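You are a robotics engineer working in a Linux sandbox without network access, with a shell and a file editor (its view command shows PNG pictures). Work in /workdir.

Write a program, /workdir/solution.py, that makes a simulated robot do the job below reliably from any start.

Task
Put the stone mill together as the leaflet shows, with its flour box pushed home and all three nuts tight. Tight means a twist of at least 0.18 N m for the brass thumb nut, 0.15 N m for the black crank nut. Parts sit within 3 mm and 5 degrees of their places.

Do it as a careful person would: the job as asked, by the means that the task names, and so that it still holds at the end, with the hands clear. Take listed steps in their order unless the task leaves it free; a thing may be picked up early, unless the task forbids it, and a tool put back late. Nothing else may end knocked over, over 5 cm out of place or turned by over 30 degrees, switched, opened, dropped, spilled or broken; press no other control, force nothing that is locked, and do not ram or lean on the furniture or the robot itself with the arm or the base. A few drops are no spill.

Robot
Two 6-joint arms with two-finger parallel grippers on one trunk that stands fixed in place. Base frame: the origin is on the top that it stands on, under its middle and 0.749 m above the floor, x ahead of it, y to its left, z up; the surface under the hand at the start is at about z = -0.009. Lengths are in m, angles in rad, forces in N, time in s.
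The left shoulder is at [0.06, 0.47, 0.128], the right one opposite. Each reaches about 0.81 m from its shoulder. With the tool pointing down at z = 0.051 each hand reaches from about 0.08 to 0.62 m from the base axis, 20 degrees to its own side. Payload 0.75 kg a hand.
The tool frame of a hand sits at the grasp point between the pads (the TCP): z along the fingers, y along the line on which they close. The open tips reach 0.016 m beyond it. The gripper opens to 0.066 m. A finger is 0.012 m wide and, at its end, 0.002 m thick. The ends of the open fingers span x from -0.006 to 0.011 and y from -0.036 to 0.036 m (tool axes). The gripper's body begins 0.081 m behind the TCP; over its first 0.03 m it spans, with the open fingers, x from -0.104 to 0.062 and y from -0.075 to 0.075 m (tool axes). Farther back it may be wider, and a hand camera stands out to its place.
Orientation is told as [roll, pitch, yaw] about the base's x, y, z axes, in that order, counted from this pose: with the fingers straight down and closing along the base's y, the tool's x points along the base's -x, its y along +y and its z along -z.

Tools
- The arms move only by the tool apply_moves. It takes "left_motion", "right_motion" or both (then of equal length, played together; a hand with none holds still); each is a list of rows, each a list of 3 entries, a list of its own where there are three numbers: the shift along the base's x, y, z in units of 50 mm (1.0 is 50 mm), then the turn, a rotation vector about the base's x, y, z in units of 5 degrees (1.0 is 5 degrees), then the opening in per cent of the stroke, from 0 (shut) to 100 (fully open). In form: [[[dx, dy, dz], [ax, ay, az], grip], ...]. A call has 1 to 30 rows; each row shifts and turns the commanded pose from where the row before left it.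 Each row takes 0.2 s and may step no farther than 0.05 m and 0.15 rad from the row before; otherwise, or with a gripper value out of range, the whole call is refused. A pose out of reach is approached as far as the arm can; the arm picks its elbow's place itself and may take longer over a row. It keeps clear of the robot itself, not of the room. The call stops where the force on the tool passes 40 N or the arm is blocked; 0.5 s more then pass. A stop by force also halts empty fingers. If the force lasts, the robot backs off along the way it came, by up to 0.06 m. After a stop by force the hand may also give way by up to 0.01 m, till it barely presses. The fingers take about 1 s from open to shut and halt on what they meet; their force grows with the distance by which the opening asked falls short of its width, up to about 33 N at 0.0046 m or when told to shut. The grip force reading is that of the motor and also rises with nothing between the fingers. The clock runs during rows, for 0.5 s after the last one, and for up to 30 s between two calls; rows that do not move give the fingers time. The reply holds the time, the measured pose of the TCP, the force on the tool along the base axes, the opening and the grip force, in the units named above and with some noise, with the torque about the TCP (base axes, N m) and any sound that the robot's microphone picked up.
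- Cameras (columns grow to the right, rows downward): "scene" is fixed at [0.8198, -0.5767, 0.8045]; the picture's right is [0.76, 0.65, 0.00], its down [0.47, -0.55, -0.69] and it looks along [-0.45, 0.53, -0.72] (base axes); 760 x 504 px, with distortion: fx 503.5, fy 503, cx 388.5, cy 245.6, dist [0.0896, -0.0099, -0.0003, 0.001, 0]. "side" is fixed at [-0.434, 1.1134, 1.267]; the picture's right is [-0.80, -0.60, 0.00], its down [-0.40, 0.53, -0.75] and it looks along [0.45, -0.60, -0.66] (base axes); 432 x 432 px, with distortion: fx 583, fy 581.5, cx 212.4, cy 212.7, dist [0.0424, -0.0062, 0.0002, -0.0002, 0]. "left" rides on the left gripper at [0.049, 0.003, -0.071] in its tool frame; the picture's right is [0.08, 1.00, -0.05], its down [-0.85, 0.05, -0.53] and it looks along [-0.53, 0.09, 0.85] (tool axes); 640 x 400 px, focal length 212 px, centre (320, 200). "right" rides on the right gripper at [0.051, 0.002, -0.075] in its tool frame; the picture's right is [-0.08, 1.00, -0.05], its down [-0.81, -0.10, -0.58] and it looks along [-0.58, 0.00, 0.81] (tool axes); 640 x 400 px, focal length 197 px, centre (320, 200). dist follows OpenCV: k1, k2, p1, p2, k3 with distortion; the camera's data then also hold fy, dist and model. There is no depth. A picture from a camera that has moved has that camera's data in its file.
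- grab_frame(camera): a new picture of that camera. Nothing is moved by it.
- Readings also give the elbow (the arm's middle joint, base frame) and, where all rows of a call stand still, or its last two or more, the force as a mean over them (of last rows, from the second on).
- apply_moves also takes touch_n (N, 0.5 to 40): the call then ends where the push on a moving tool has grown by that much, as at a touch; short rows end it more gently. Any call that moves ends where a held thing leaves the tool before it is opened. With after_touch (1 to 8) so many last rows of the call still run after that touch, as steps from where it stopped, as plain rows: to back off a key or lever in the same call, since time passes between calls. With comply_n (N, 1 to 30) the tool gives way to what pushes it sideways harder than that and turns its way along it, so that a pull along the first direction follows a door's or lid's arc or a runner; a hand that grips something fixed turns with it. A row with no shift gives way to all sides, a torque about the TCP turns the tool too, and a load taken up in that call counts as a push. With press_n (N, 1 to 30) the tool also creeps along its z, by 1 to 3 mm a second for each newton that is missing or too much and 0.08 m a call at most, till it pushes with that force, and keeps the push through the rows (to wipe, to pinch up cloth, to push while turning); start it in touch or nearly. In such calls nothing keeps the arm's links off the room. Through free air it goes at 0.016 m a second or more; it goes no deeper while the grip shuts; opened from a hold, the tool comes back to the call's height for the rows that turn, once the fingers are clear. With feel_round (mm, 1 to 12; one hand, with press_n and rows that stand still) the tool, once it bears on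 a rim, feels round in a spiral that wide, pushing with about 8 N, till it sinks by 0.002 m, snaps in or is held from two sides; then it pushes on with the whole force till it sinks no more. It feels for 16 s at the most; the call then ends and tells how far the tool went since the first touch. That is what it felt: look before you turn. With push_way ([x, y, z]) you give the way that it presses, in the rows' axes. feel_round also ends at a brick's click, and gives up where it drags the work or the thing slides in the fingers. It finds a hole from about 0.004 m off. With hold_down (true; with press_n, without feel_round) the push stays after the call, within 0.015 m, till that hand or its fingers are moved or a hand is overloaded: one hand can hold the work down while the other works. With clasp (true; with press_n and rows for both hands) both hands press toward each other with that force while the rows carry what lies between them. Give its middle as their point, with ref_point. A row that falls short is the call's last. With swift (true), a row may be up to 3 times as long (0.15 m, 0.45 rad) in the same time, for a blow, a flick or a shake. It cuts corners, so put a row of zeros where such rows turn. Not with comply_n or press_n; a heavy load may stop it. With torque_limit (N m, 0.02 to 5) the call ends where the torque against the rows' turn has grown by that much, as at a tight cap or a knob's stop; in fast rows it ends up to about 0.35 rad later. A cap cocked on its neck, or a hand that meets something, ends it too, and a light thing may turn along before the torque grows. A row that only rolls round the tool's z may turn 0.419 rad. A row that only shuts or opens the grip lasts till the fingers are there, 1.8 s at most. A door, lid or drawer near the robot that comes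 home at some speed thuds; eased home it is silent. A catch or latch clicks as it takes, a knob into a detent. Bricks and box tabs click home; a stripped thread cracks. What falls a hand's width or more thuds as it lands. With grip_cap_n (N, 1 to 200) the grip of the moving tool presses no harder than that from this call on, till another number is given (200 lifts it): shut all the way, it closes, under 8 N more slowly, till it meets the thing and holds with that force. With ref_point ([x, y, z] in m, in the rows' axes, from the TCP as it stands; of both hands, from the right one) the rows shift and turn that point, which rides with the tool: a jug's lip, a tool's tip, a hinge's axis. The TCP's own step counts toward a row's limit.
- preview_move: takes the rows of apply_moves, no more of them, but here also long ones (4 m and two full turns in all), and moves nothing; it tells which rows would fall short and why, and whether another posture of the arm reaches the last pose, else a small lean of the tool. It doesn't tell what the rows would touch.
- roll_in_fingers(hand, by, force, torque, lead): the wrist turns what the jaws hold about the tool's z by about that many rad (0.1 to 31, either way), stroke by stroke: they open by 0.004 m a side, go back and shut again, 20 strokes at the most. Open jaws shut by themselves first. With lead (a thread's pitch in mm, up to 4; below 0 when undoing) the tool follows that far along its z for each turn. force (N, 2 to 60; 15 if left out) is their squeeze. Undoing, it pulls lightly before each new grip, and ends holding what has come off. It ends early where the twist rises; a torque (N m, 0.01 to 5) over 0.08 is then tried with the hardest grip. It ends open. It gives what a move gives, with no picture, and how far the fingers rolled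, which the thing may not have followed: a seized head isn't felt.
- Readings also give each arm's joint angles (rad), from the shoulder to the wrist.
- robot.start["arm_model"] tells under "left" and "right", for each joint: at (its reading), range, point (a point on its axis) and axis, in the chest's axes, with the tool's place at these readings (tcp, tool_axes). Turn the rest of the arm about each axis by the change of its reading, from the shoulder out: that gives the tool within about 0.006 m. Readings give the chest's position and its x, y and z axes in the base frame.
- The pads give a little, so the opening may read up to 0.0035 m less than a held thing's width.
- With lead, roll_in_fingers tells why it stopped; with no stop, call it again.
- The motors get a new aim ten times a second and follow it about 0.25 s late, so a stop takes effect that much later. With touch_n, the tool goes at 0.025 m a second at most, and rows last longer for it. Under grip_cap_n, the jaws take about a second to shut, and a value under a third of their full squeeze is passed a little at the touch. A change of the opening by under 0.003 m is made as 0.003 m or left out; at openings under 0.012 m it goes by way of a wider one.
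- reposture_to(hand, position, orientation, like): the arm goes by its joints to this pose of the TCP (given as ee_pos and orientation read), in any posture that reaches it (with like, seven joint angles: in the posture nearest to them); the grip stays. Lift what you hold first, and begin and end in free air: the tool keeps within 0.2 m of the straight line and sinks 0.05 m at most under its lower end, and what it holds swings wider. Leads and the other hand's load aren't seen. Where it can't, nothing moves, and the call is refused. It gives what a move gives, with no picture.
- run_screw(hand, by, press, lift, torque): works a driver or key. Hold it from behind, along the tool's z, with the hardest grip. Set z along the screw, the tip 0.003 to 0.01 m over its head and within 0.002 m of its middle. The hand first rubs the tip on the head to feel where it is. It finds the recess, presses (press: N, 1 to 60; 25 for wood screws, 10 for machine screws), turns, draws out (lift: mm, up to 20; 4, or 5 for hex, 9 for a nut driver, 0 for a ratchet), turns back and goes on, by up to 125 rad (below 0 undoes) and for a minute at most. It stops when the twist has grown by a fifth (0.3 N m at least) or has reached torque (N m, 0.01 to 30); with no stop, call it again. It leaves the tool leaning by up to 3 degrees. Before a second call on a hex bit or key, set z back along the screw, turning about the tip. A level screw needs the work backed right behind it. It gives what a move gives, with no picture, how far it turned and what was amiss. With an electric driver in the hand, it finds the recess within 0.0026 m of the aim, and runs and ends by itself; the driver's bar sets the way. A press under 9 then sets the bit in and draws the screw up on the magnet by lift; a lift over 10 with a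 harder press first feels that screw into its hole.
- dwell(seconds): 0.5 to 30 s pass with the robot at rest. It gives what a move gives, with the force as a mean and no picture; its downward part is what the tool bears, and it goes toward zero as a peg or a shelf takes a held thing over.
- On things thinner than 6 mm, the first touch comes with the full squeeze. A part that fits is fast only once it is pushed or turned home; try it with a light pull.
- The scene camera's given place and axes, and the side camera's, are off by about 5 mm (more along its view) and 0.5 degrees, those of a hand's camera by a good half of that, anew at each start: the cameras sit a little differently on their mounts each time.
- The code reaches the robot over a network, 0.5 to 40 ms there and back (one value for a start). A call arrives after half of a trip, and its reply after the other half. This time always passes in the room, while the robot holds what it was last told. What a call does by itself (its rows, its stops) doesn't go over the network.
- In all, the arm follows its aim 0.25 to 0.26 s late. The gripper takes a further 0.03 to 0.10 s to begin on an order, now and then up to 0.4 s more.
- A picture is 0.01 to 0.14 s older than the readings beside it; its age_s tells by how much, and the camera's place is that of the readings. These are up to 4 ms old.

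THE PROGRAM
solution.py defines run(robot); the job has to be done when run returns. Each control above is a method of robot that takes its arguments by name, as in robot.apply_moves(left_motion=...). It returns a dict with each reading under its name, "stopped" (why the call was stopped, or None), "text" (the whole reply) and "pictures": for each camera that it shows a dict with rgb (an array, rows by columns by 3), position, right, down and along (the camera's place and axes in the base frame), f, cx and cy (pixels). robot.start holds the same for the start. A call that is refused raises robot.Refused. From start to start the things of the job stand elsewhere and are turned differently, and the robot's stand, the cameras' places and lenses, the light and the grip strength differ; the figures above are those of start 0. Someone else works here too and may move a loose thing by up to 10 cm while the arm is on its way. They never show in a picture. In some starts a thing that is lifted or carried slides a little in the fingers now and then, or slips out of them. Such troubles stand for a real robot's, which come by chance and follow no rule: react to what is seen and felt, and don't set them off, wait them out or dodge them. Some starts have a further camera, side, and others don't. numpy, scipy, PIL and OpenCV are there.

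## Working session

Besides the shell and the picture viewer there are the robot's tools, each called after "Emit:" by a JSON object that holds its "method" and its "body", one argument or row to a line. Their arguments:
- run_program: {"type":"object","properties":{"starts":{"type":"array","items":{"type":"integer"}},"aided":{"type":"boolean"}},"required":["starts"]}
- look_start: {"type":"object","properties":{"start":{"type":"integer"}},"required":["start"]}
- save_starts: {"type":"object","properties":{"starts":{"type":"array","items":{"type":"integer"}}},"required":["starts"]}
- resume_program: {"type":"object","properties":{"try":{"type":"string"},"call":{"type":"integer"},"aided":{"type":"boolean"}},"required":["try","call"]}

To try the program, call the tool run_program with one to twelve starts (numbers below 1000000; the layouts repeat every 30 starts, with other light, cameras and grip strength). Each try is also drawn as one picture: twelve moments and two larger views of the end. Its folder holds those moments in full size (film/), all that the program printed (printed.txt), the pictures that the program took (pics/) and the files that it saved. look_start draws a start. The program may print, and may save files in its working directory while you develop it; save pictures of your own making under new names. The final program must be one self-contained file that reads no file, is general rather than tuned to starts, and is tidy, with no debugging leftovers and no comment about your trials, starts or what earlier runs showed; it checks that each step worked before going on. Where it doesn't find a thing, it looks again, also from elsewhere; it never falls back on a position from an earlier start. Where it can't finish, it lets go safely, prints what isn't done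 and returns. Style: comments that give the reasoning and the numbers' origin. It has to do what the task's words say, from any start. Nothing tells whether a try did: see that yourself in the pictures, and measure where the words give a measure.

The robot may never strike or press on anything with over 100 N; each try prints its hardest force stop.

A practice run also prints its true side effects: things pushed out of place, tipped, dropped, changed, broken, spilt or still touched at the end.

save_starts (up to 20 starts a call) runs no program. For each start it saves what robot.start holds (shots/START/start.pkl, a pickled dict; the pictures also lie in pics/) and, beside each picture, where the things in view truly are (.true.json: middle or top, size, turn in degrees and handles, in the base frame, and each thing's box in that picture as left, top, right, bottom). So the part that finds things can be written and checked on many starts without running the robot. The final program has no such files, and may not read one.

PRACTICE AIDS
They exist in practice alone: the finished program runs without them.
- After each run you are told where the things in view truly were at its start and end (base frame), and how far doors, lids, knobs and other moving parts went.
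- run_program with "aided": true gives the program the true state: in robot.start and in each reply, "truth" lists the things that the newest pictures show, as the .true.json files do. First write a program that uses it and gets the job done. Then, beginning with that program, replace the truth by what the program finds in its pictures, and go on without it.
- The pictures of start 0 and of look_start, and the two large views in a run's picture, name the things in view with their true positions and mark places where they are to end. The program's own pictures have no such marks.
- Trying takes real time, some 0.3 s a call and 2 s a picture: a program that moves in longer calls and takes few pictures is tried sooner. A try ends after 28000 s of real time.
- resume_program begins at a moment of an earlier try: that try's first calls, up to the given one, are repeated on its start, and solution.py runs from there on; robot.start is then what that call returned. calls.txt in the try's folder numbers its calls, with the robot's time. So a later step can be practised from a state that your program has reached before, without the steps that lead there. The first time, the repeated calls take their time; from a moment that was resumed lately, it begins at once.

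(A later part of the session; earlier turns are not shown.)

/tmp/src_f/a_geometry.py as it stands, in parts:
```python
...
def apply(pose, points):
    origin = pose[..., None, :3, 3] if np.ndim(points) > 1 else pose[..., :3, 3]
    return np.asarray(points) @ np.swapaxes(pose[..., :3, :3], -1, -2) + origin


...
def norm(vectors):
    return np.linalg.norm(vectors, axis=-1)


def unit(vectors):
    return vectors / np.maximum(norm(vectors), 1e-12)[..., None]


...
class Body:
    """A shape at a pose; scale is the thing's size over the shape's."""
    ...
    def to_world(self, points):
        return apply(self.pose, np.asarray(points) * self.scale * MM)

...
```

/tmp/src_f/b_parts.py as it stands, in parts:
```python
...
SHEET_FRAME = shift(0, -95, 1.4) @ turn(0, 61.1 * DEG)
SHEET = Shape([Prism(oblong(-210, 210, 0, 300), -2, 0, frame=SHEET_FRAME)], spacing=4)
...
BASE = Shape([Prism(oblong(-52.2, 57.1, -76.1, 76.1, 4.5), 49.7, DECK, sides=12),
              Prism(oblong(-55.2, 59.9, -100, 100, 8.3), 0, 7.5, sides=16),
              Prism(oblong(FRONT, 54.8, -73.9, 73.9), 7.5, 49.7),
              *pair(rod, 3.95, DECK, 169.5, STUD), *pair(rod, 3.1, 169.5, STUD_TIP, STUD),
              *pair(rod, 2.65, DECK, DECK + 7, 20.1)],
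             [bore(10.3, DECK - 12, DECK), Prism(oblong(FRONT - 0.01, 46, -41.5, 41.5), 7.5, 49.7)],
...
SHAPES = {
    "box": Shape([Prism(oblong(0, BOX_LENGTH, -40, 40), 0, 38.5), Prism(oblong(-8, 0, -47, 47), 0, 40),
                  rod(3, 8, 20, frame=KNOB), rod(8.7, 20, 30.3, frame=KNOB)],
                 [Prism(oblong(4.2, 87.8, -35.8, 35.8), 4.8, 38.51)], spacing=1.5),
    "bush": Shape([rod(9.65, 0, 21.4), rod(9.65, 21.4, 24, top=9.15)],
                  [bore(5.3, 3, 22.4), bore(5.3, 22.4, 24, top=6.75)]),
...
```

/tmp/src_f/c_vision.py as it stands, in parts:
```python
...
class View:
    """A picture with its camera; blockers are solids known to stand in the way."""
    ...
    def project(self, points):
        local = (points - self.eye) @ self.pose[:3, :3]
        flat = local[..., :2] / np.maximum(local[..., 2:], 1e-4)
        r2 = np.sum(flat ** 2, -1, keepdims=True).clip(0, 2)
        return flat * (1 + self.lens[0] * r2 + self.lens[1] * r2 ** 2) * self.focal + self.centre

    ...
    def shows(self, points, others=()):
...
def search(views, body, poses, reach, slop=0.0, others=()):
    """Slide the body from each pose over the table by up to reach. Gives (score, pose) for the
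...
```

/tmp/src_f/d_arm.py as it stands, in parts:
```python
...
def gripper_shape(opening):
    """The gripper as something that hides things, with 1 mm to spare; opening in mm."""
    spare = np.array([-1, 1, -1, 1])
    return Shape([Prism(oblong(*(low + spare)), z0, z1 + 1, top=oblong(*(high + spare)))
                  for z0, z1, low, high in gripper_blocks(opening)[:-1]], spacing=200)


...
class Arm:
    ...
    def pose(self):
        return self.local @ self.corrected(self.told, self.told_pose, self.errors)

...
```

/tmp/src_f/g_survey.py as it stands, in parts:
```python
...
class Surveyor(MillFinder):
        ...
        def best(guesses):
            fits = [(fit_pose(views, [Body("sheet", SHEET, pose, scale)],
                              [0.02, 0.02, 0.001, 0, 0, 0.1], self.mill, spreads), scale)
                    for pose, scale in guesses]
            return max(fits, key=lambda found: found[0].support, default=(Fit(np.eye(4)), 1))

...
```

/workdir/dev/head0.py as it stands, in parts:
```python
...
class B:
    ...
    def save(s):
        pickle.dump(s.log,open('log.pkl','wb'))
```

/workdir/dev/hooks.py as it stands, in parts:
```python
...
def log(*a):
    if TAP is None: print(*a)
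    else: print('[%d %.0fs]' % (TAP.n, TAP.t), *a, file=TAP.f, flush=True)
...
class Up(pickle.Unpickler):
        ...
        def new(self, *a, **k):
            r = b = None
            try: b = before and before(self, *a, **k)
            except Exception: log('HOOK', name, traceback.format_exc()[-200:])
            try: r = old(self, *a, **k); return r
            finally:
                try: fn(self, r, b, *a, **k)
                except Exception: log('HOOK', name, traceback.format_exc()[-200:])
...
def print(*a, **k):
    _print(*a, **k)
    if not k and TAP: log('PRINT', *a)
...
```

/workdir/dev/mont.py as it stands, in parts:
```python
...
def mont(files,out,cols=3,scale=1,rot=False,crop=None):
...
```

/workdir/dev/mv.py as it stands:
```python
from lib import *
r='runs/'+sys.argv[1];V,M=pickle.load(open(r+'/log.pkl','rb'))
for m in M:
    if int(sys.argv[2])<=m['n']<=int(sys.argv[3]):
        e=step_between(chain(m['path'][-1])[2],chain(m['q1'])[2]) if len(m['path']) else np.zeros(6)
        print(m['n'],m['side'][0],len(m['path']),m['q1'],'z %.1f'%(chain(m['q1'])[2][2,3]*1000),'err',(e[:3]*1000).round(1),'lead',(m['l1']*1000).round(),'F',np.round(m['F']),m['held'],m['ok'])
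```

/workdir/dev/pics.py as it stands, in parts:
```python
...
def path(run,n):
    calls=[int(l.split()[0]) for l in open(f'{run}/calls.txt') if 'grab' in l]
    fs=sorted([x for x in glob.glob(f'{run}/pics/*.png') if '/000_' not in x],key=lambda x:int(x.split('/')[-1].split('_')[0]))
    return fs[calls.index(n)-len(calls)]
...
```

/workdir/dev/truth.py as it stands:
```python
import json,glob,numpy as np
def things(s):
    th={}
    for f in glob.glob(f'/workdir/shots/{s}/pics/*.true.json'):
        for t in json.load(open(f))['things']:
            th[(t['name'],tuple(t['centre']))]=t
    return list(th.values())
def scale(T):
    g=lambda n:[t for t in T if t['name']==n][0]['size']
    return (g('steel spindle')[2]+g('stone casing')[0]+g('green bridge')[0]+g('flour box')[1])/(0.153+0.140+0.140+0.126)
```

```bash
cd /workdir && cat dev/mont.py | head -20; python - <<'EOF'
from PIL import Image
fs=['0181hold','0187hold','0199hold','0228hold','0349hold','0355hold']
ims=[Image.open('runs/032_start282/ov/%s.jpg'%f) for f in fs]
W=Image.new('RGB',(480*3,960))
for i,im in enumerate(ims): W.paste(im,(480*(i%3),480*(i//3)))
W.save('view/a.png')
EOF
grep "REACH box" runs/032_start*/out.log | cut -c1-170
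```

```text
import sys
from PIL import Image,ImageDraw
def mont(files,out,cols=3,scale=1,rot=False,crop=None):
    ims=[Image.open(f).convert('RGB') if isinstance(f,str) else Image.fromarray(f) for f in files]
    if crop: ims=[i.crop(crop) for i in ims]
    if rot: ims=[i.rotate(180) for i in ims]
    ims=[i.resize((int(i.width*scale),int(i.height*scale)),Image.LANCZOS) for i in ims]
    w=max(i.width for i in ims);h=max(i.height for i in ims)
    W=Image.new('RGB',(w*cols,h*((len(ims)+cols-1)//cols)))
    d=ImageDraw.Draw(W)
    for k,i in enumerate(ims):
        W.paste(i,((k%cols)*w,(k//cols)*h))
        d.text(((k%cols)*w+3,(k//cols)*h+3),files[k].split('/')[-1] if isinstance(files[k],str) else str(k),fill=(0,255,255))
    W.save(out)
if __name__=='__main__':
    import argparse
    a=argparse.ArgumentParser();a.add_argument('files',nargs='+');a.add_argument('-o',default='/workdir/view/a.png');a.add_argument('-c',type=int,default=3);a.add_argument('-s',type=float,default=1);a.add_argument('-r',action='store_true');a.add_argument('-k',type=int,nargs=4)
    a=a.parse_args();mont(a.files,a.o,a.c,a.s,a.r,a.k)
runs/032_start270/out.log:[169 458s] REACH box right cost 6.4 tilt -50 w 13 [651.48 -40.48  -9.55] -> [144.35 189.57  -9.55]
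runs/032_start270/out.log:[210 524s] REACH box right cost 6.7 tilt -50 w 4 [587.51  22.48  -9.55] -> [ 95.65 230.43  -9.55]
runs/032_start270/out.log:[233 572s] REACH box left cost 2.0 tilt -10 w 13 [ 95.65 230.43  -9.55] -> [286.16  60.48  -1.83]
runs/032_start270/out.log:[271 634s] REACH box left cost 2.3 tilt 18 w 18 [279.28  60.62  -1.08] -> [325.27  62.08  -1.83]
runs/032_start274/out.log:[155 408s] REACH box left cost 1.7 tilt -10 w 13 [253.02 466.47  -2.63] -> [243.9  113.92   5.25]
runs/032_start274/out.log:[188 486s] REACH box left cost 2.0 tilt 10 w 18 [237.72 113.21   6.14] -> [283.78 115.35   5.25]
runs/032_start276/out.log:[146 367s] REACH box left cost 2.4 tilt 20 w 13 [381.63 470.02 -10.49] -> [305.43  84.9   -2.63]
runs/032_start276/out.log:[215 500s] REACH box left cost 2.2 tilt 10 w 18 [298.05  84.42  -2.35] -> [345.25  85.58  -2.63]
runs/032_start277/out.log:[164 444s] REACH box left cost 2.8 tilt 10 w 11 [ 63.95 321.93  -8.28] -> [252.72  22.05  -1.26]
runs/032_start277/out.log:[214 514s] REACH box left cost 2.5 tilt 18 w 16 [245.57  20.65  -0.11] -> [288.22  24.7   -1.26]
runs/032_start281/out.log:[218 574s] REACH box right cost 3.8 tilt -10 w 4 [515.49 -49.45  -5.63] -> [ 243.96 -322.22   -5.63]
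runs/032_start281/out.log:[239 607s] REACH box right cost 2.5 tilt -10 w 13 [ 243.96 -322.22   -5.63] -> [295.11  70.85   2.17]
runs/032_start281/out.log:[272 655s] REACH box left cost 2.3 tilt 18 w 18 [287.76  69.98   2.32] -> [334.55  73.16   2.17]
runs/032_start282/out.log:[169 458s] REACH box right cost 3.5 tilt -20 w 12 [ 498.49 -103.07   -5.1 ] -> [250.43 136.3    2.44]
runs/032_start282/out.log:[334 685s] REACH box right cost 4.0 tilt 30 w 12 [ 405.84 -164.39   -5.1 ] -> [250.43 136.3    2.44]
runs/032_start282/out.log:[367 736s] REACH box left cost 1.9 tilt 10 w 18 [243.47 135.28   1.49] -> [288.59 138.54   2.44]
runs/032_start284/out.log:[168 437s] REACH box left cost 2.6 tilt 0 w 13 [512.2  441.15 -10.37] -> [312.59  20.18  -2.51]
runs/032_start284/out.log:[211 510s] REACH box left cost 2.5 tilt 18 w 18 [304.63  20.42  -1.54] -> [352.41  20.28  -2.51]
runs/032_start285/out.log:[170 456s] REACH box left cost 2.5 tilt -10 w 12 [177.17 248.32  -7.35] -> [259.18 -78.87   0.22]
runs/032_start285/out.log:[207 515s] REACH box right cost 2.2 tilt 10 w 18 [253.06 -78.73   1.92] -> [297.32 -75.01   0.22]
runs/032_start288/out.log:[190 489s] REACH box left cost 2.2 tilt -10 w 12 [479.79 377.19  -6.32] -> [314.95 129.48   1.02]
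runs/032_start288/out.log:[233 558s] REACH box left cost 2.1 tilt 10 w 17 [311.69 126.77   3.28] -> [352.08 131.57   1.02]
runs/032_start288/out.log:[285 626s] REACH box left cost 2.4 tilt -20 w 17 [348.62 130.8    2.77] -> [352.08 131.57   1.02]
runs/032_start289/out.log:[214 575s] REACH box left cost 2.4 tilt -10 w 12 [441.16 327.73  -0.09] -> [300.56  32.99   7.28]
runs/032_start289/out.log:[253 635s] REACH box left cost 2.4 tilt 18 w 17 [295.09  31.96   8.08] -> [337.81  30.62   7.28]
runs/032_start290/out.log:[169 476s] REACH box right cost 3.4 tilt 30 w 12 [  45.44 -270.5    -8.47] -> [282.04 101.25  -1.38]
runs/032_start290/out.log:[209 547s] REACH box left cost 2.4 tilt 10 w 16 [288.14  99.76   3.73] -> [256.47 126.54  -1.38]
runs/032_start290/out.log:[252 620s] REACH box right cost 3.3 tilt 25 w 16 [258.65 124.49   0.71] -> [256.47 126.54  -1.38]
runs/032_start290/out.log:[294 682s] REACH box right cost 3.7 tilt -33 w 16 [259.66 124.16  -1.18] -> [256.47 126.54  -1.38]
runs/032_start291/out.log:[189 484s] REACH box left cost 2.3 tilt -10 w 12 [309.12 237.27  -6.07] -> [282.8   24.43   1.55]
runs/032_start291/out.log:[229 547s] REACH box left cost 2.4 tilt 18 w 18 [277.53  23.01   4.37] -> [321.26  21.18   1.55]
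```

View /workdir/view/a.png

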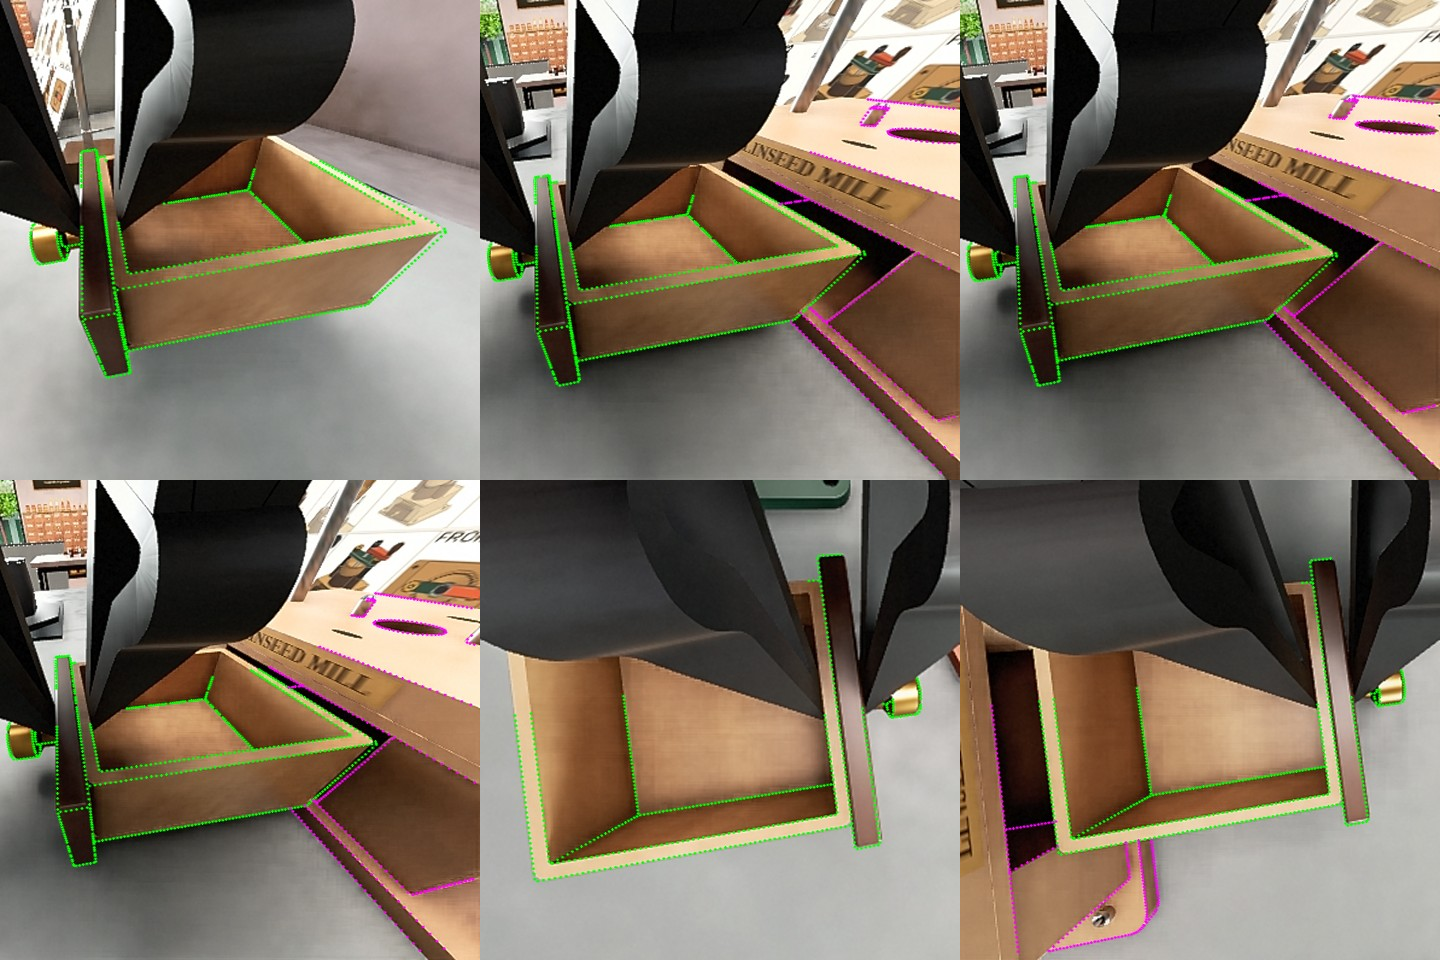

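```bash
cd /workdir && cat dev/pics.py; ls runs/032_start282/pics | head -5; cat > dev/leaf.py <<'EOF'
from lib import *
from PIL import Image
import json,os,re
out={}
for r in sorted(glob.glob('runs/02[379]_*')+glob.glob('runs/03[012]_*')):
    try: V,M=pickle.load(open(r+'/log.pkl','rb'))
    except Exception as e: continue
    fs=sorted(f for f in glob.glob(r+'/pics/*') if re.search('(left|right)\.(png|jpg)$',f))
    L=[b for v in V for b in v['loose'] if b[0]=='leaflet']
    if not L or not fs: continue
    print(r,len(V),len(fs),fs[:3]); break
EOF
python dev/leaf.py
```

```text
# usage: pics.py run n[:x0,y0,x1,y1] ... ; montage of the raw pictures of these calls
import sys,glob,json,numpy as np,cv2
sys.path.insert(0,'/workdir/dev')
from mont import mont
from PIL import Image
def path(run,n):
    calls=[int(l.split()[0]) for l in open(f'{run}/calls.txt') if 'grab' in l]
    fs=sorted([x for x in glob.glob(f'{run}/pics/*.png') if '/000_' not in x],key=lambda x:int(x.split('/')[-1].split('_')[0]))
    return fs[calls.index(n)-len(calls)]
if __name__=='__main__':
    ims=[];run=None;W=760;cols=2
    for a in sys.argv[1:]:
        if 'start' in a: run='/workdir/runs/'+a.split('/')[-1];continue
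        if a[0]=='w': W=int(a[1:]);continue
        if a[0]=='c': cols=int(a[1:]);continue
        n,*c=a.split(':');im=np.array(Image.open(path(run,int(n))).convert('RGB'))
        if im.shape[1]==640: im=im[::-1,::-1]
        if c: x0,y0,x1,y1=map(int,c[0].split(','));im=im[y0:y1,x0:x1]
        k=W/im.shape[1];im=cv2.resize(im,None,fx=k,fy=k,interpolation=cv2.INTER_CUBIC)
        im=(255*(im/255)**0.7).astype(np.uint8);cv2.putText(im,run[-3:]+':'+n,(20,14),0,.45,(0,255,255));ims.append(im)
    mont(ims,'/workdir/view/a.png',cols)
000_left.json
000_left.png
000_right.json
000_right.png
000_scene.json
runs/023_start120 134 136 ['runs/023_start120/pics/000_left.png', 'runs/023_start120/pics/000_right.png', 'runs/023_start120/pics/003_left.png']/workdir/dev/leaf.py:8: SyntaxWarning: invalid escape sequence '\.'
  fs=sorted(f for f in glob.glob(r+'/pics/*') if re.search('(left|right)\.(png|jpg)$',f))
```

```bash
cd /workdir && cat > dev/leaf.py <<'EOF'
from lib import *
from PIL import Image
import json,os,re
from pics import path
os.makedirs('view/leaf',exist_ok=True)
X,Y=np.meshgrid(np.linspace(-210,210,630),np.linspace(300,0,450));G=apply(SHEET_FRAME,np.c_[X.ravel(),Y.ravel(),0*X.ravel()])
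for r in sorted(sum((glob.glob('runs/%s_*'%a) for a in sys.argv[1:]),[])):
    try: V,M=pickle.load(open(r+'/log.pkl','rb'))
    except Exception as e: continue
    L=[b for v in V for b in v['loose'] if b[0]=='leaflet']
    if not L: continue
    B=Body('l',SHEET,L[-1][1],L[-1][2]);P=B.to_world(G);few=P[::997];best=(0,None)
    pic={s:dict(json.load(open(r+'/pics/000_%s.json'%s)),rgb=np.zeros((400,640,3),np.uint8)) for s in('left','right')}
    for v in V[26:]:
        w=View(pic[v['side']],v['pose'],[Body('g',gripper_shape(round(v['opening']*1000)),v['tool'])]+[Body(n,SHAPES.get(n,BASE),p,s) for n,p,s in v['mill']])
        d=w.eye-few;n=(B.pose@SHEET_FRAME)[:3,2]
        sc=(w.shows(few)*np.minimum((unit(d)@n).clip(0)/norm(d)**2,9)).mean()
        if sc>best[0]: best=(sc,v,w)
    if best[1] is None: continue
    im=np.array(Image.open(path(r,best[1]['n'])).convert('RGB'))
    o=cv2.remap(im,np.float32(best[2].project(P)).reshape(450,630,2),None,cv2.INTER_CUBIC)
    n=int(r.split('start')[1]);Image.fromarray(o).save('view/leaf/%02d_%d_%.1f.png'%(n%30,n,best[0]))
EOF
time python dev/leaf.py 027 029 030 032 023; ls view/leaf | tr '\n' ' '
```

```text
00_120_2.9.png 00_180_1.7.png 00_270_4.5.png 01_151_1.4.png 01_181_2.8.png 02_122_4.7.png 02_152_1.4.png 02_182_5.9.png 03_123_3.3.png 03_153_1.5.png 03_183_3.3.png 04_124_2.9.png 04_214_1.5.png 04_274_2.6.png 05_155_1.3.png 05_185_3.2.png 06_156_1.1.png 06_216_4.8.png 06_276_2.1.png 07_157_1.3.png 07_217_2.5.png 07_277_4.3.png 08_128_4.7.png 08_158_2.3.png 08_188_3.9.png 09_129_1.5.png 09_219_4.7.png 10_160_2.2.png 10_190_3.9.png 11_161_1.5.png 11_221_3.9.png 11_281_3.1.png 12_132_3.6.png 12_222_3.1.png 12_282_3.3.png 13_163_1.1.png 13_193_2.4.png 14_224_5.2.png 14_284_2.3.png 15_225_2.2.png 15_285_2.9.png 16_226_3.5.png 17_137_2.7.png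 17_167_4.8.png 17_197_2.7.png 18_228_3.0.png 18_288_4.0.png 19_199_2.6.png 19_289_2.4.png 20_140_2.8.png 20_170_0.7.png 20_200_2.0.png 20_290_2.5.png 21_231_3.2.png 21_291_2.6.png 22_232_5.2.png 23_143_3.2.png 23_203_3.9.png 24_144_3.7.png 26_146_2.2.png 
real	0m34.564s
user	0m46.065s
sys	0m0.839s
```

```bash
cd /workdir && python - <<'EOF'
import glob,sys
sys.path.insert(0,'dev')
from mont import mont
best={}
for f in glob.glob('view/leaf/*.png'):
    l,n,s=f.split('/')[-1][:-4].split('_')
    if float(s)>best.get(l,(0,))[0]: best[l]=(float(s),f)
fs=[best[k][1] for k in sorted(best)]
mont(fs[:16],'view/a.png',4,0.75); mont(fs[16:],'view/b.png',4,0.75)
EOF
```

```text
(no output)
```

View /workdir/view/a.png

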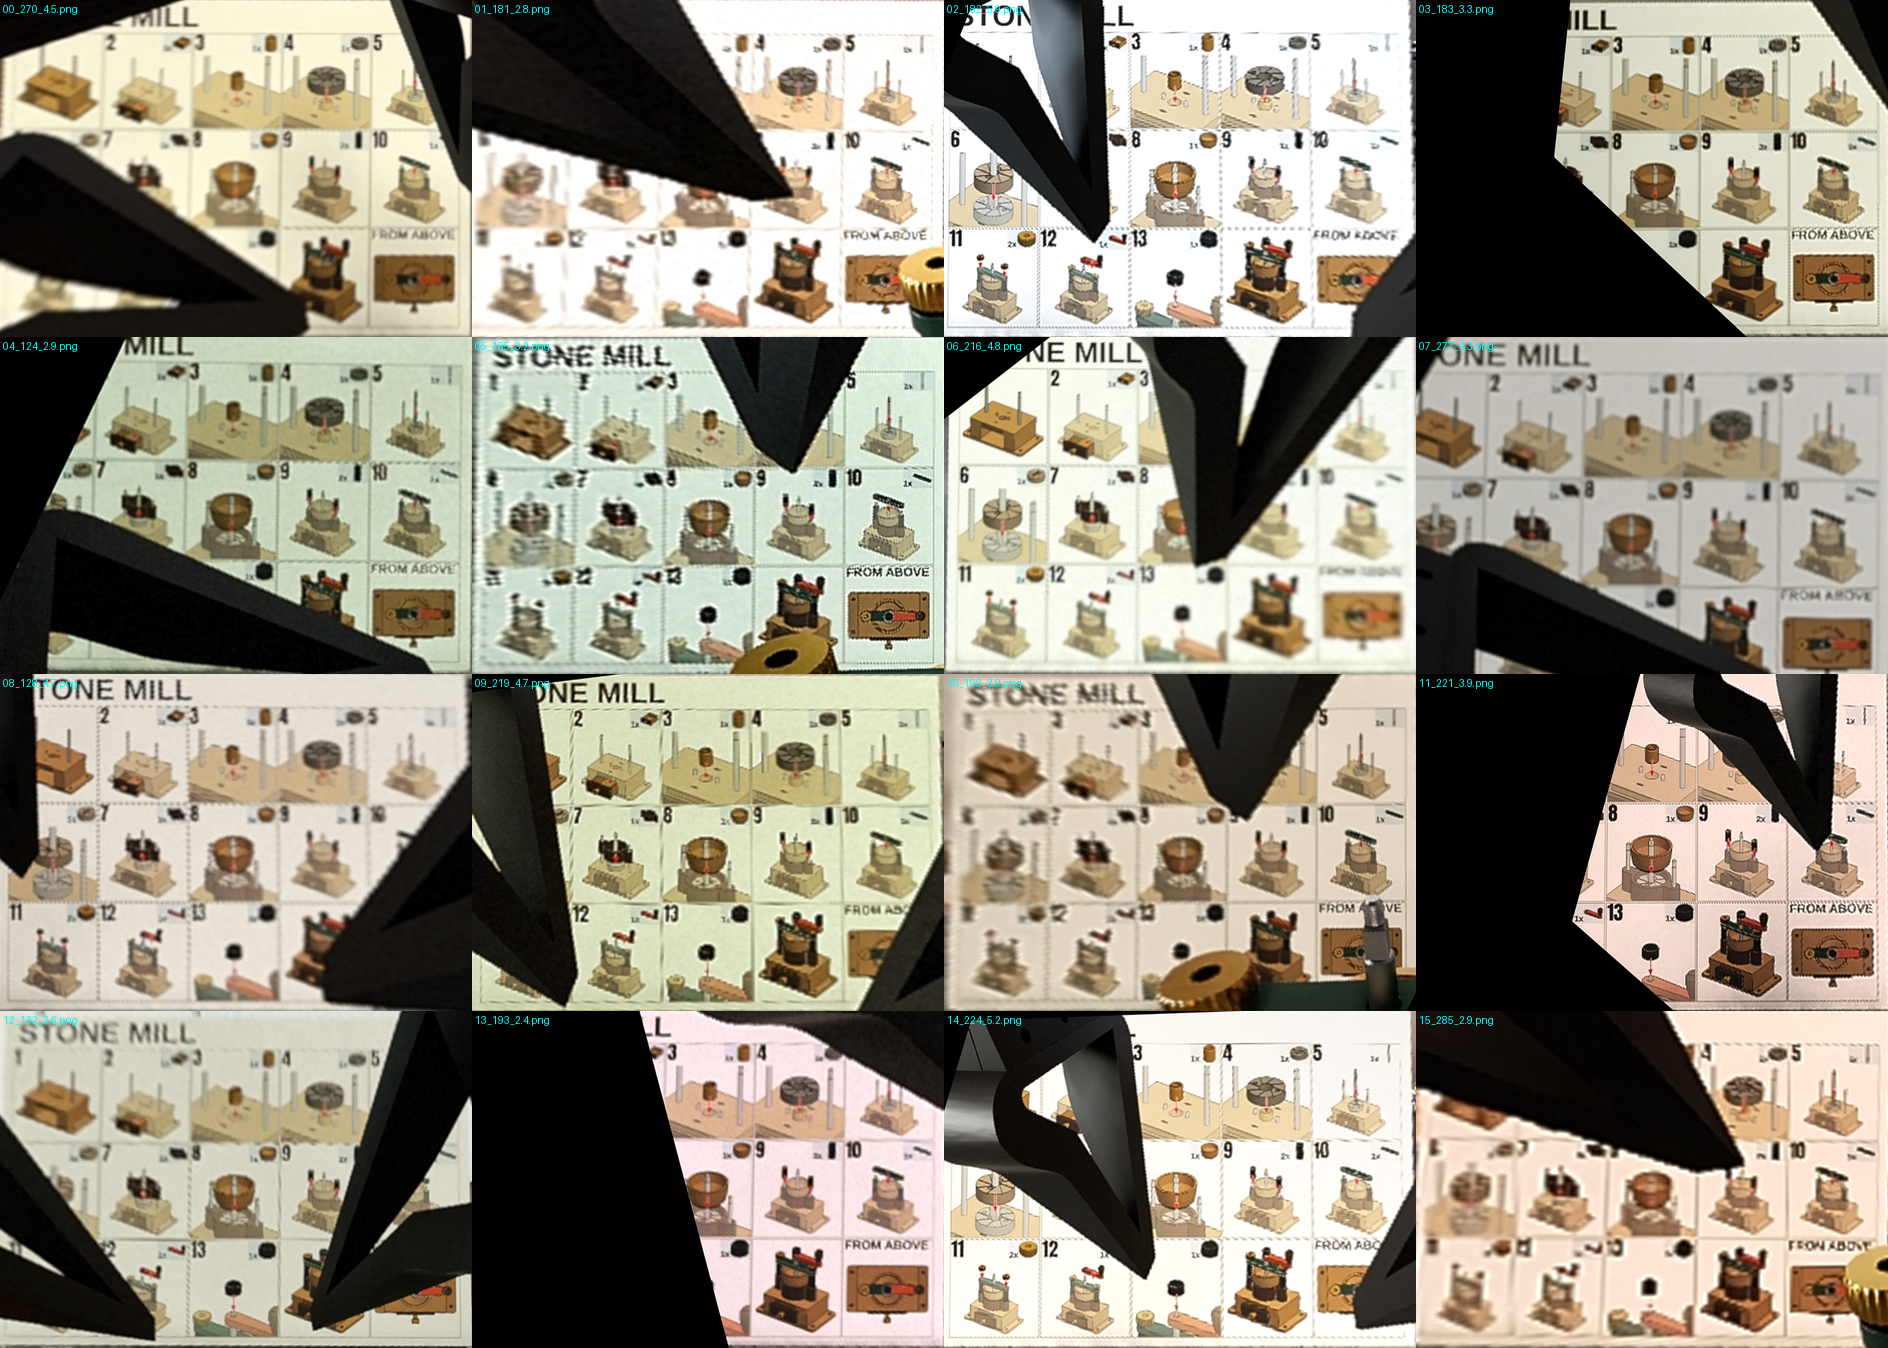

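View /workdir/view/b.png

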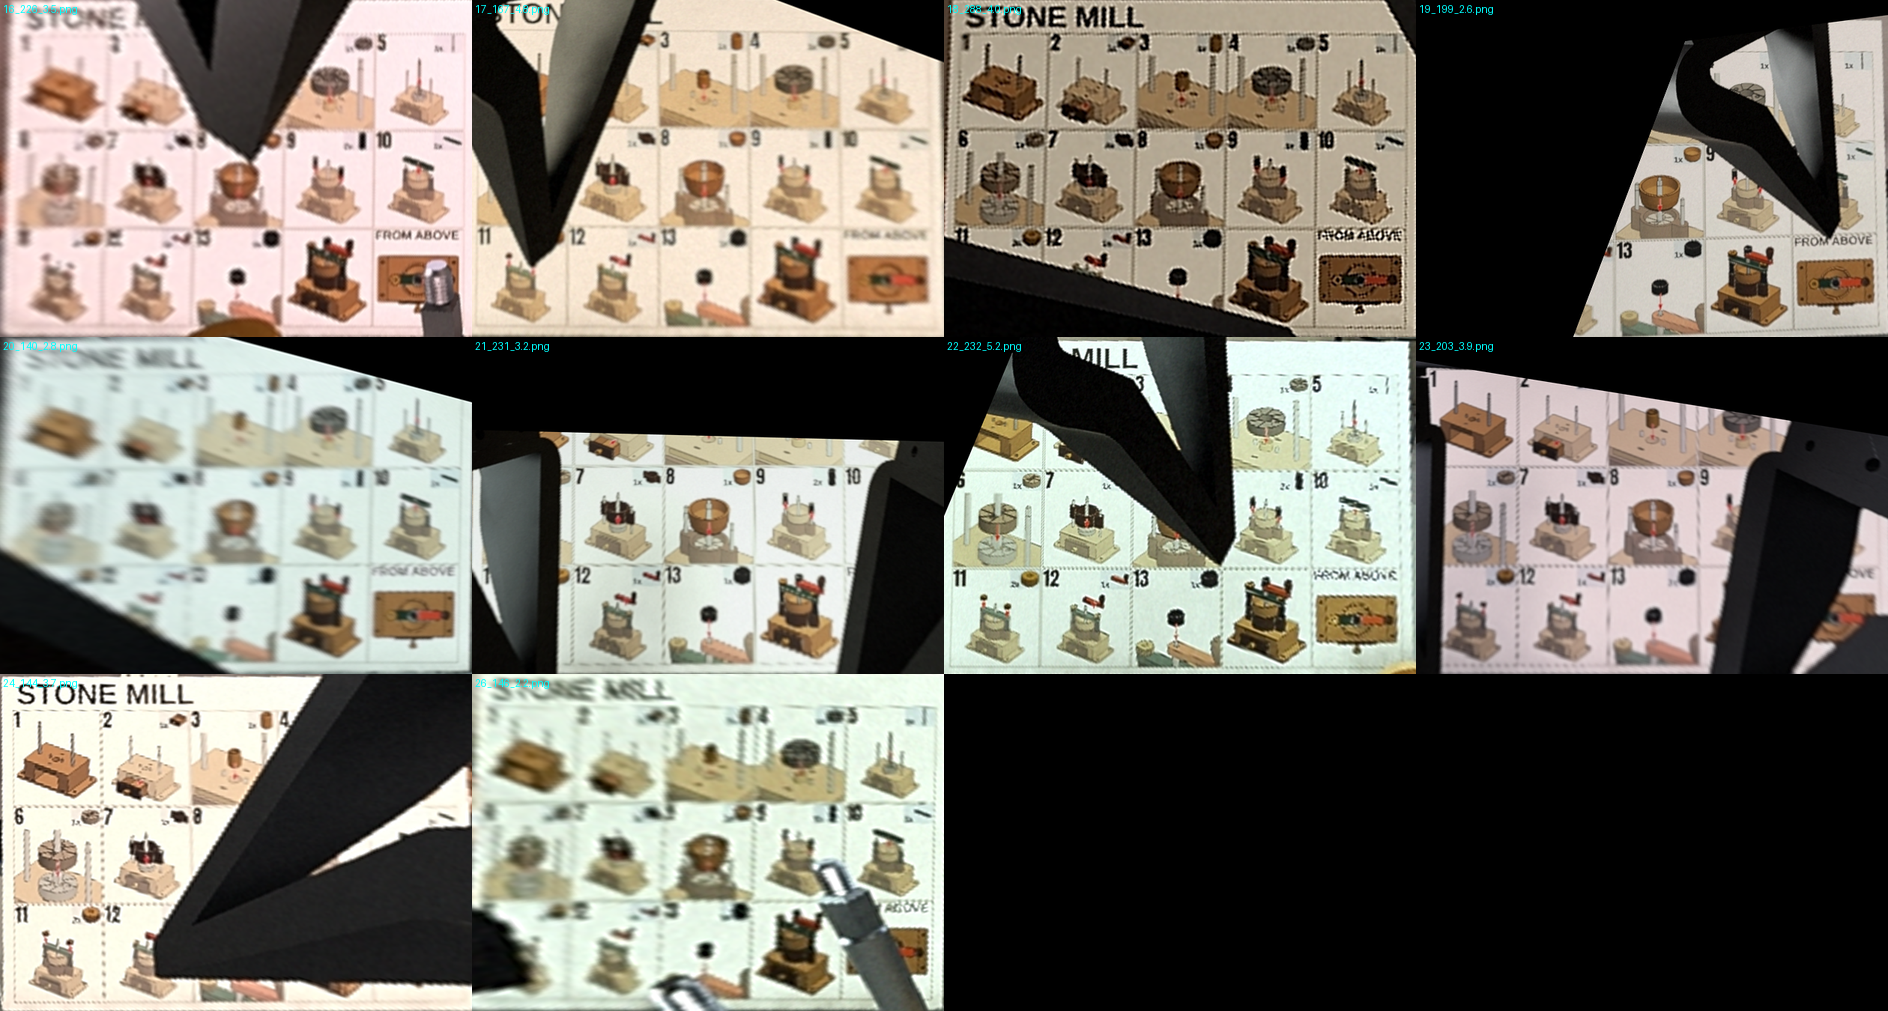

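```bash
cd /workdir && awk '{n=$1; gsub(/\[/,"",n); if (n+0>=644 && n+0<=680) print}' runs/032_start284/out.log | sed 's/apply_moves stopped in row//; s/: the force on the tool passed its limit//; s/(the readings.*//' | cut -c1-200; python dev/mv.py 032_start284 648 664; grep -h SOUND runs/032_*/out.log | sed 's/.*SOUND//' | sort | uniq -c; grep "SEEN box" runs/032_*/out.log | cut -c10-150; awk '{n=$1; gsub(/\[/,"",n); if (n+0>=226 && n+0<=240) print}' runs/032_start290/out.log | cut -c1-130
```

```text
[644 1286s]   anchor [-0.1 -0.8 -0.5  0.3 -0.2  1.7]
[644 1286s]   anchor [-0.4 -0.  -0.1  0.2 -0.1 -0.2]
[644 1286s]  SPINDLE [ 0.4  0.5 57.6  0.6 -0.7  0.4] [([-3.1, 0.6, 58.6], -89, 0)]
[644 1286s] REACH bridge right cost 0.9 tilt 15 w 0 [ 105.   -329.    -10.37] -> [  44.38 -294.    -10.37]
[650 1313s]   spot bridge sup 0.76 n 393 [ 0.6  1.8  0.   0.1 -0.1 -1.7] z 0.0 
[651 1315s]   settle 1 [0.1 1.3 0.3 0.4 0.1 0.2]
[652 1315s]   spot bridge sup 0.77 n 376 [ 0.2 -0.1 -0.8  0.1 -0.1 -0. ] z -0.8 
[653 1316s]   settle 1 [ 0.1  0.7  0.8  0.2  0.2 -0. ]
[654 1317s]   settle 1 [-0.4 -0.8  0.7 -0.2  0.1 -0. ]
[656 1319s]    STOP  1 (right hand) at 50 N 
[658 1321s]    STOP  2 (right hand) at 40 N 
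[660 1323s]    STOP  1 (right hand) at 40 N 
[662 1324s]   settle 8 [-1.   1.8  3.3  0.3  0.1 -0.3]
[664 1329s] PRINT At the bridge: the bridge had to be dragged into reach.
[664 1329s] STATE before bridge cpu 308 ['369528']
[664 1329s] ===== bridge
[680 1350s] TRACKED bridge [  44.38 -294.     -0.  ] bridge [  46.   -296.     -5.13] [([0.046, -0.295, -0.004], 161.0, 0, [-0.009, 0.001])]
648 r 20 [ 1.74 -0.3   2.52 -0.09  1.16 -0.31] z -70.0 err [ 0.9  1.7 -0.8] lead [ 8. -1.  2. -2.  1.  6.] F [ 1. -0.  8.] None True
651 r 3 [ 1.74 -0.23  2.54 -0.09  1.06 -0.27] z -91.8 err [0.1 1.3 0.3] lead [-1.  3.  3. -1. -2.  6.] F [-1.  0.  8.] None True
653 r 1 [ 1.73 -0.21  2.56 -0.09  1.03 -0.27] z -98.2 err [0.1 0.7 0.8] lead [ 7.  6.  4. -6. -6.  9.] F [0. 0. 7.] None True
654 r 3 [ 1.74 -0.16  2.57 -0.1   0.97 -0.26] z -111.3 err [-0.4 -0.8  0.7] lead [  4.   7.   4.  -7. -11.   7.] F [ 1. -1. 18.] None True
655 r 1 [ 1.74 -0.16  2.57 -0.1   0.97 -0.26] z -111.4 err [-0.4 -0.8  3.6] lead [  3.  19.   7.  -8. -26.   7.] F [ 0. -5. 34.] None True
656 r 1 [ 1.74 -0.16  2.57 -0.09  0.97 -0.26] z -110.7 err [-0.8  0.3  4.3] lead [  4.  30.  11. -12. -30.  11.] F [-2. -1.  3.] None False
658 r 2 [ 1.74 -0.16  2.57 -0.1   0.97 -0.26] z -111.6 err [-0.8  0.8  3.4] lead [  5.  27.  10. -11. -24.   8.] F [-1. -1.  2.] None False
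660 r 1 [ 1.74 -0.16  2.57 -0.1   0.96 -0.25] z -111.7 err [-0.9  1.2  3.3] lead [  1.  27.  10.  -8. -22.   2.] F [-2. -0.  4.] None False
662 r 1 [ 1.74 -0.16  2.57 -0.1   0.96 -0.25] z -111.7 err [-1.   1.7  3.3] lead [ -3.  25.  12.  -7. -21.  -6.] F [-2. -2. 35.] None True
663 r 12 [ 1.95 -0.01  2.4  -0.05  1.01 -0.08] z -111.7 err [ 3.5 -1.1  0.5] lead [  7.  20. -15.  16. -10.   2.] F [ 10. -12.  22.] None True
664 r 5 [ 1.95 -0.12  2.35 -0.04  1.17 -0.08] z -70.4 err [-1.8  1.5  1.3] lead [  1. -27. -14.  -1.   7.  -5.] F [ -0.   2. -10.] None True
start270/out.log:[312 697s]  SEEN box 2 0.55 [-48.6  -1.1   7.8   0.1  -3.    0.6] [([-23.5, 0.8, 8.3], -89, 0)]
start274/out.log:[226 544s]  SEEN box 2 0.45 [-49.3   0.2   7.9   1.1  -1.6   0.3] [([-28.2, 2.7, 10.1], -90, 0)]
start276/out.log:[258 572s]  SEEN box 2 0.42 [-49.8  -0.5   7.7  -0.9  -0.7  -0.4] [([-23.0, 3.8, 10.0], -89, 0)]
start277/out.log:[255 578s]  SEEN box 2 0.53 [-49.7  -0.4   9.1  -0.2  -2.3   0.6] [([-21.0, -2.9, 7.8], -91, 1)]
start281/out.log:[318 733s]  SEEN box 2 0.63 [-50.4  -0.2   7.9   0.4   1.1   0.3] [([-15.4, -0.2, 9.3], -90, 0)]
start282/out.log:[413 818s]  SEEN box 2 0.55 [-49.9  -0.7   8.5  -0.3  -0.8  -0.3] [([-27.1, 1.1, 8.1], -90, 1)]
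start284/out.log:[255 578s]  SEEN box 2 0.44 [-49.1  -0.7   7.9  -0.4  -2.4   0.6] [([-23.2, 0.6, 9.9], -90, 1)]
start285/out.log:[247 583s]  SEEN box 2 0.66 [-50.    0.5   7.8   0.6   0.4  -0.2] [([-17.2, -2.3, 9.3], -90, 0)]
start288/out.log:[285 626s]  SEEN box 2 0.59 [-53.1  -0.6   9.3  -0.8   0.2  -0.2] [([-23.9, 1.0, 9.5], -89, 1)]
start288/out.log:[321 681s]  SEEN box 2 0.62 [-49.6  -0.8   8.5   0.4  -1.8   0.8] [([-21.9, 0.9, 8.5], -90, 1)]
start289/out.log:[293 696s]  SEEN box 2 0.63 [-48.5  -1.    8.5  -0.1  -3.9   0.1] [([-18.7, 0.3, 9.3], -90, 0)]
start290/out.log:[252 620s]  SEEN box 2 0.51 [-52.7  -0.1   9.7   0.2   1.4  -0.6] [([-21.2, -0.9, 10.0], -90, 1)]
start290/out.log:[294 682s]  SEEN box 2 0.42 [-53.7  -0.6   7.7   1.8   1.4  -0.6] [([-21.2, -0.9, 10.0], -90, 1)]
start290/out.log:[334 742s]  SEEN box 2 0.54 [-49.6  -0.3   7.2   0.9   1.6  -0.3] [([-18.2, -0.9, 7.9], -90, 1)]
start291/out.log:[274 611s]  SEEN box 2 0.65 [-49.   -0.8   8.   -0.1  -2.6   0.2] [([-14.0, -2.1, 8.9], -90, 0)]
[226 572s]   anchor [-0.1  0.4 -1.5 -0.1  0.2 -0. ]
[226 572s]   hold sup 0.75 n 441 [ 0.5 -0.  -0.1  0.2  0.3  0.2] w 15.8
[227 575s]     to [-89.8   8.3] err [ 2.4 -2.4  0.7 -0.6 -0.5 -0.2] F [ 14. -20.  -5.] push 0
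[228 576s]     to [-90.2   8.3] err [ 1.3 -1.1  0.7 -0.5 -0.3 -0.1] F [ 3. -2.  0.] push 3
[229 578s]     to [-87.4   8.3] err [0.6 1.1 1.4 0.1 0.  0.1] F [ 20. -25.  -1.] push 6
[230 580s]     to [-79.3   8.3] err [ 1.8 -0.1  2.2 -0.2 -0.3 -0.1] F [ 20. -25.  -0.] push 6
[231 582s]     to [-71.1   8.3] err [ 1.8 -0.4  1.6 -0.3 -0.3 -0.1] F [ 21. -26.  -1.] push 6
[232 585s]     to [-62.6   8.3] err [ 1.4 -0.1  1.4 -0.2 -0.2 -0.1] F [ 20. -25.  -3.] push 6
[233 588s]     to [-53.6   8.3] err [ 3.5 -2.3  2.1 -1.  -0.8  0.4] F [ 20. -26.  -3.] push 4
[234 590s]     to [-48.4   8.3] err [ 3.3 -2.   1.8 -1.  -0.4  0.1] F [ 18. -23.  -6.] push 4
[235 592s]     to [-43.3   8.3] err [ 2.9 -1.6  1.7 -0.6 -0.6  0.1] F [ 16. -20.  -7.] push 4
[236 594s]     to [-37.9   8.3] err [ 5.9 -4.8  1.5 -1.3 -0.9 -0. ] F [ 22. -32.  -6.] push 4
[237 596s]     to [-41.2   8.3] err [ 3.1 -1.8  1.2 -0.4 -0.4 -0.1] F [ 6. -3.  0.] push 7
[238 598s]    STOP apply_moves stopped in row 4 (left hand): the force on the tool passed its limit at 40 N (the readings are from
[239 599s]     to [-41.1   8.3] err [ 3.  -1.7  1.1 -0.4 -0.3 -0. ] F [-3.  4. -3.] push 10
```

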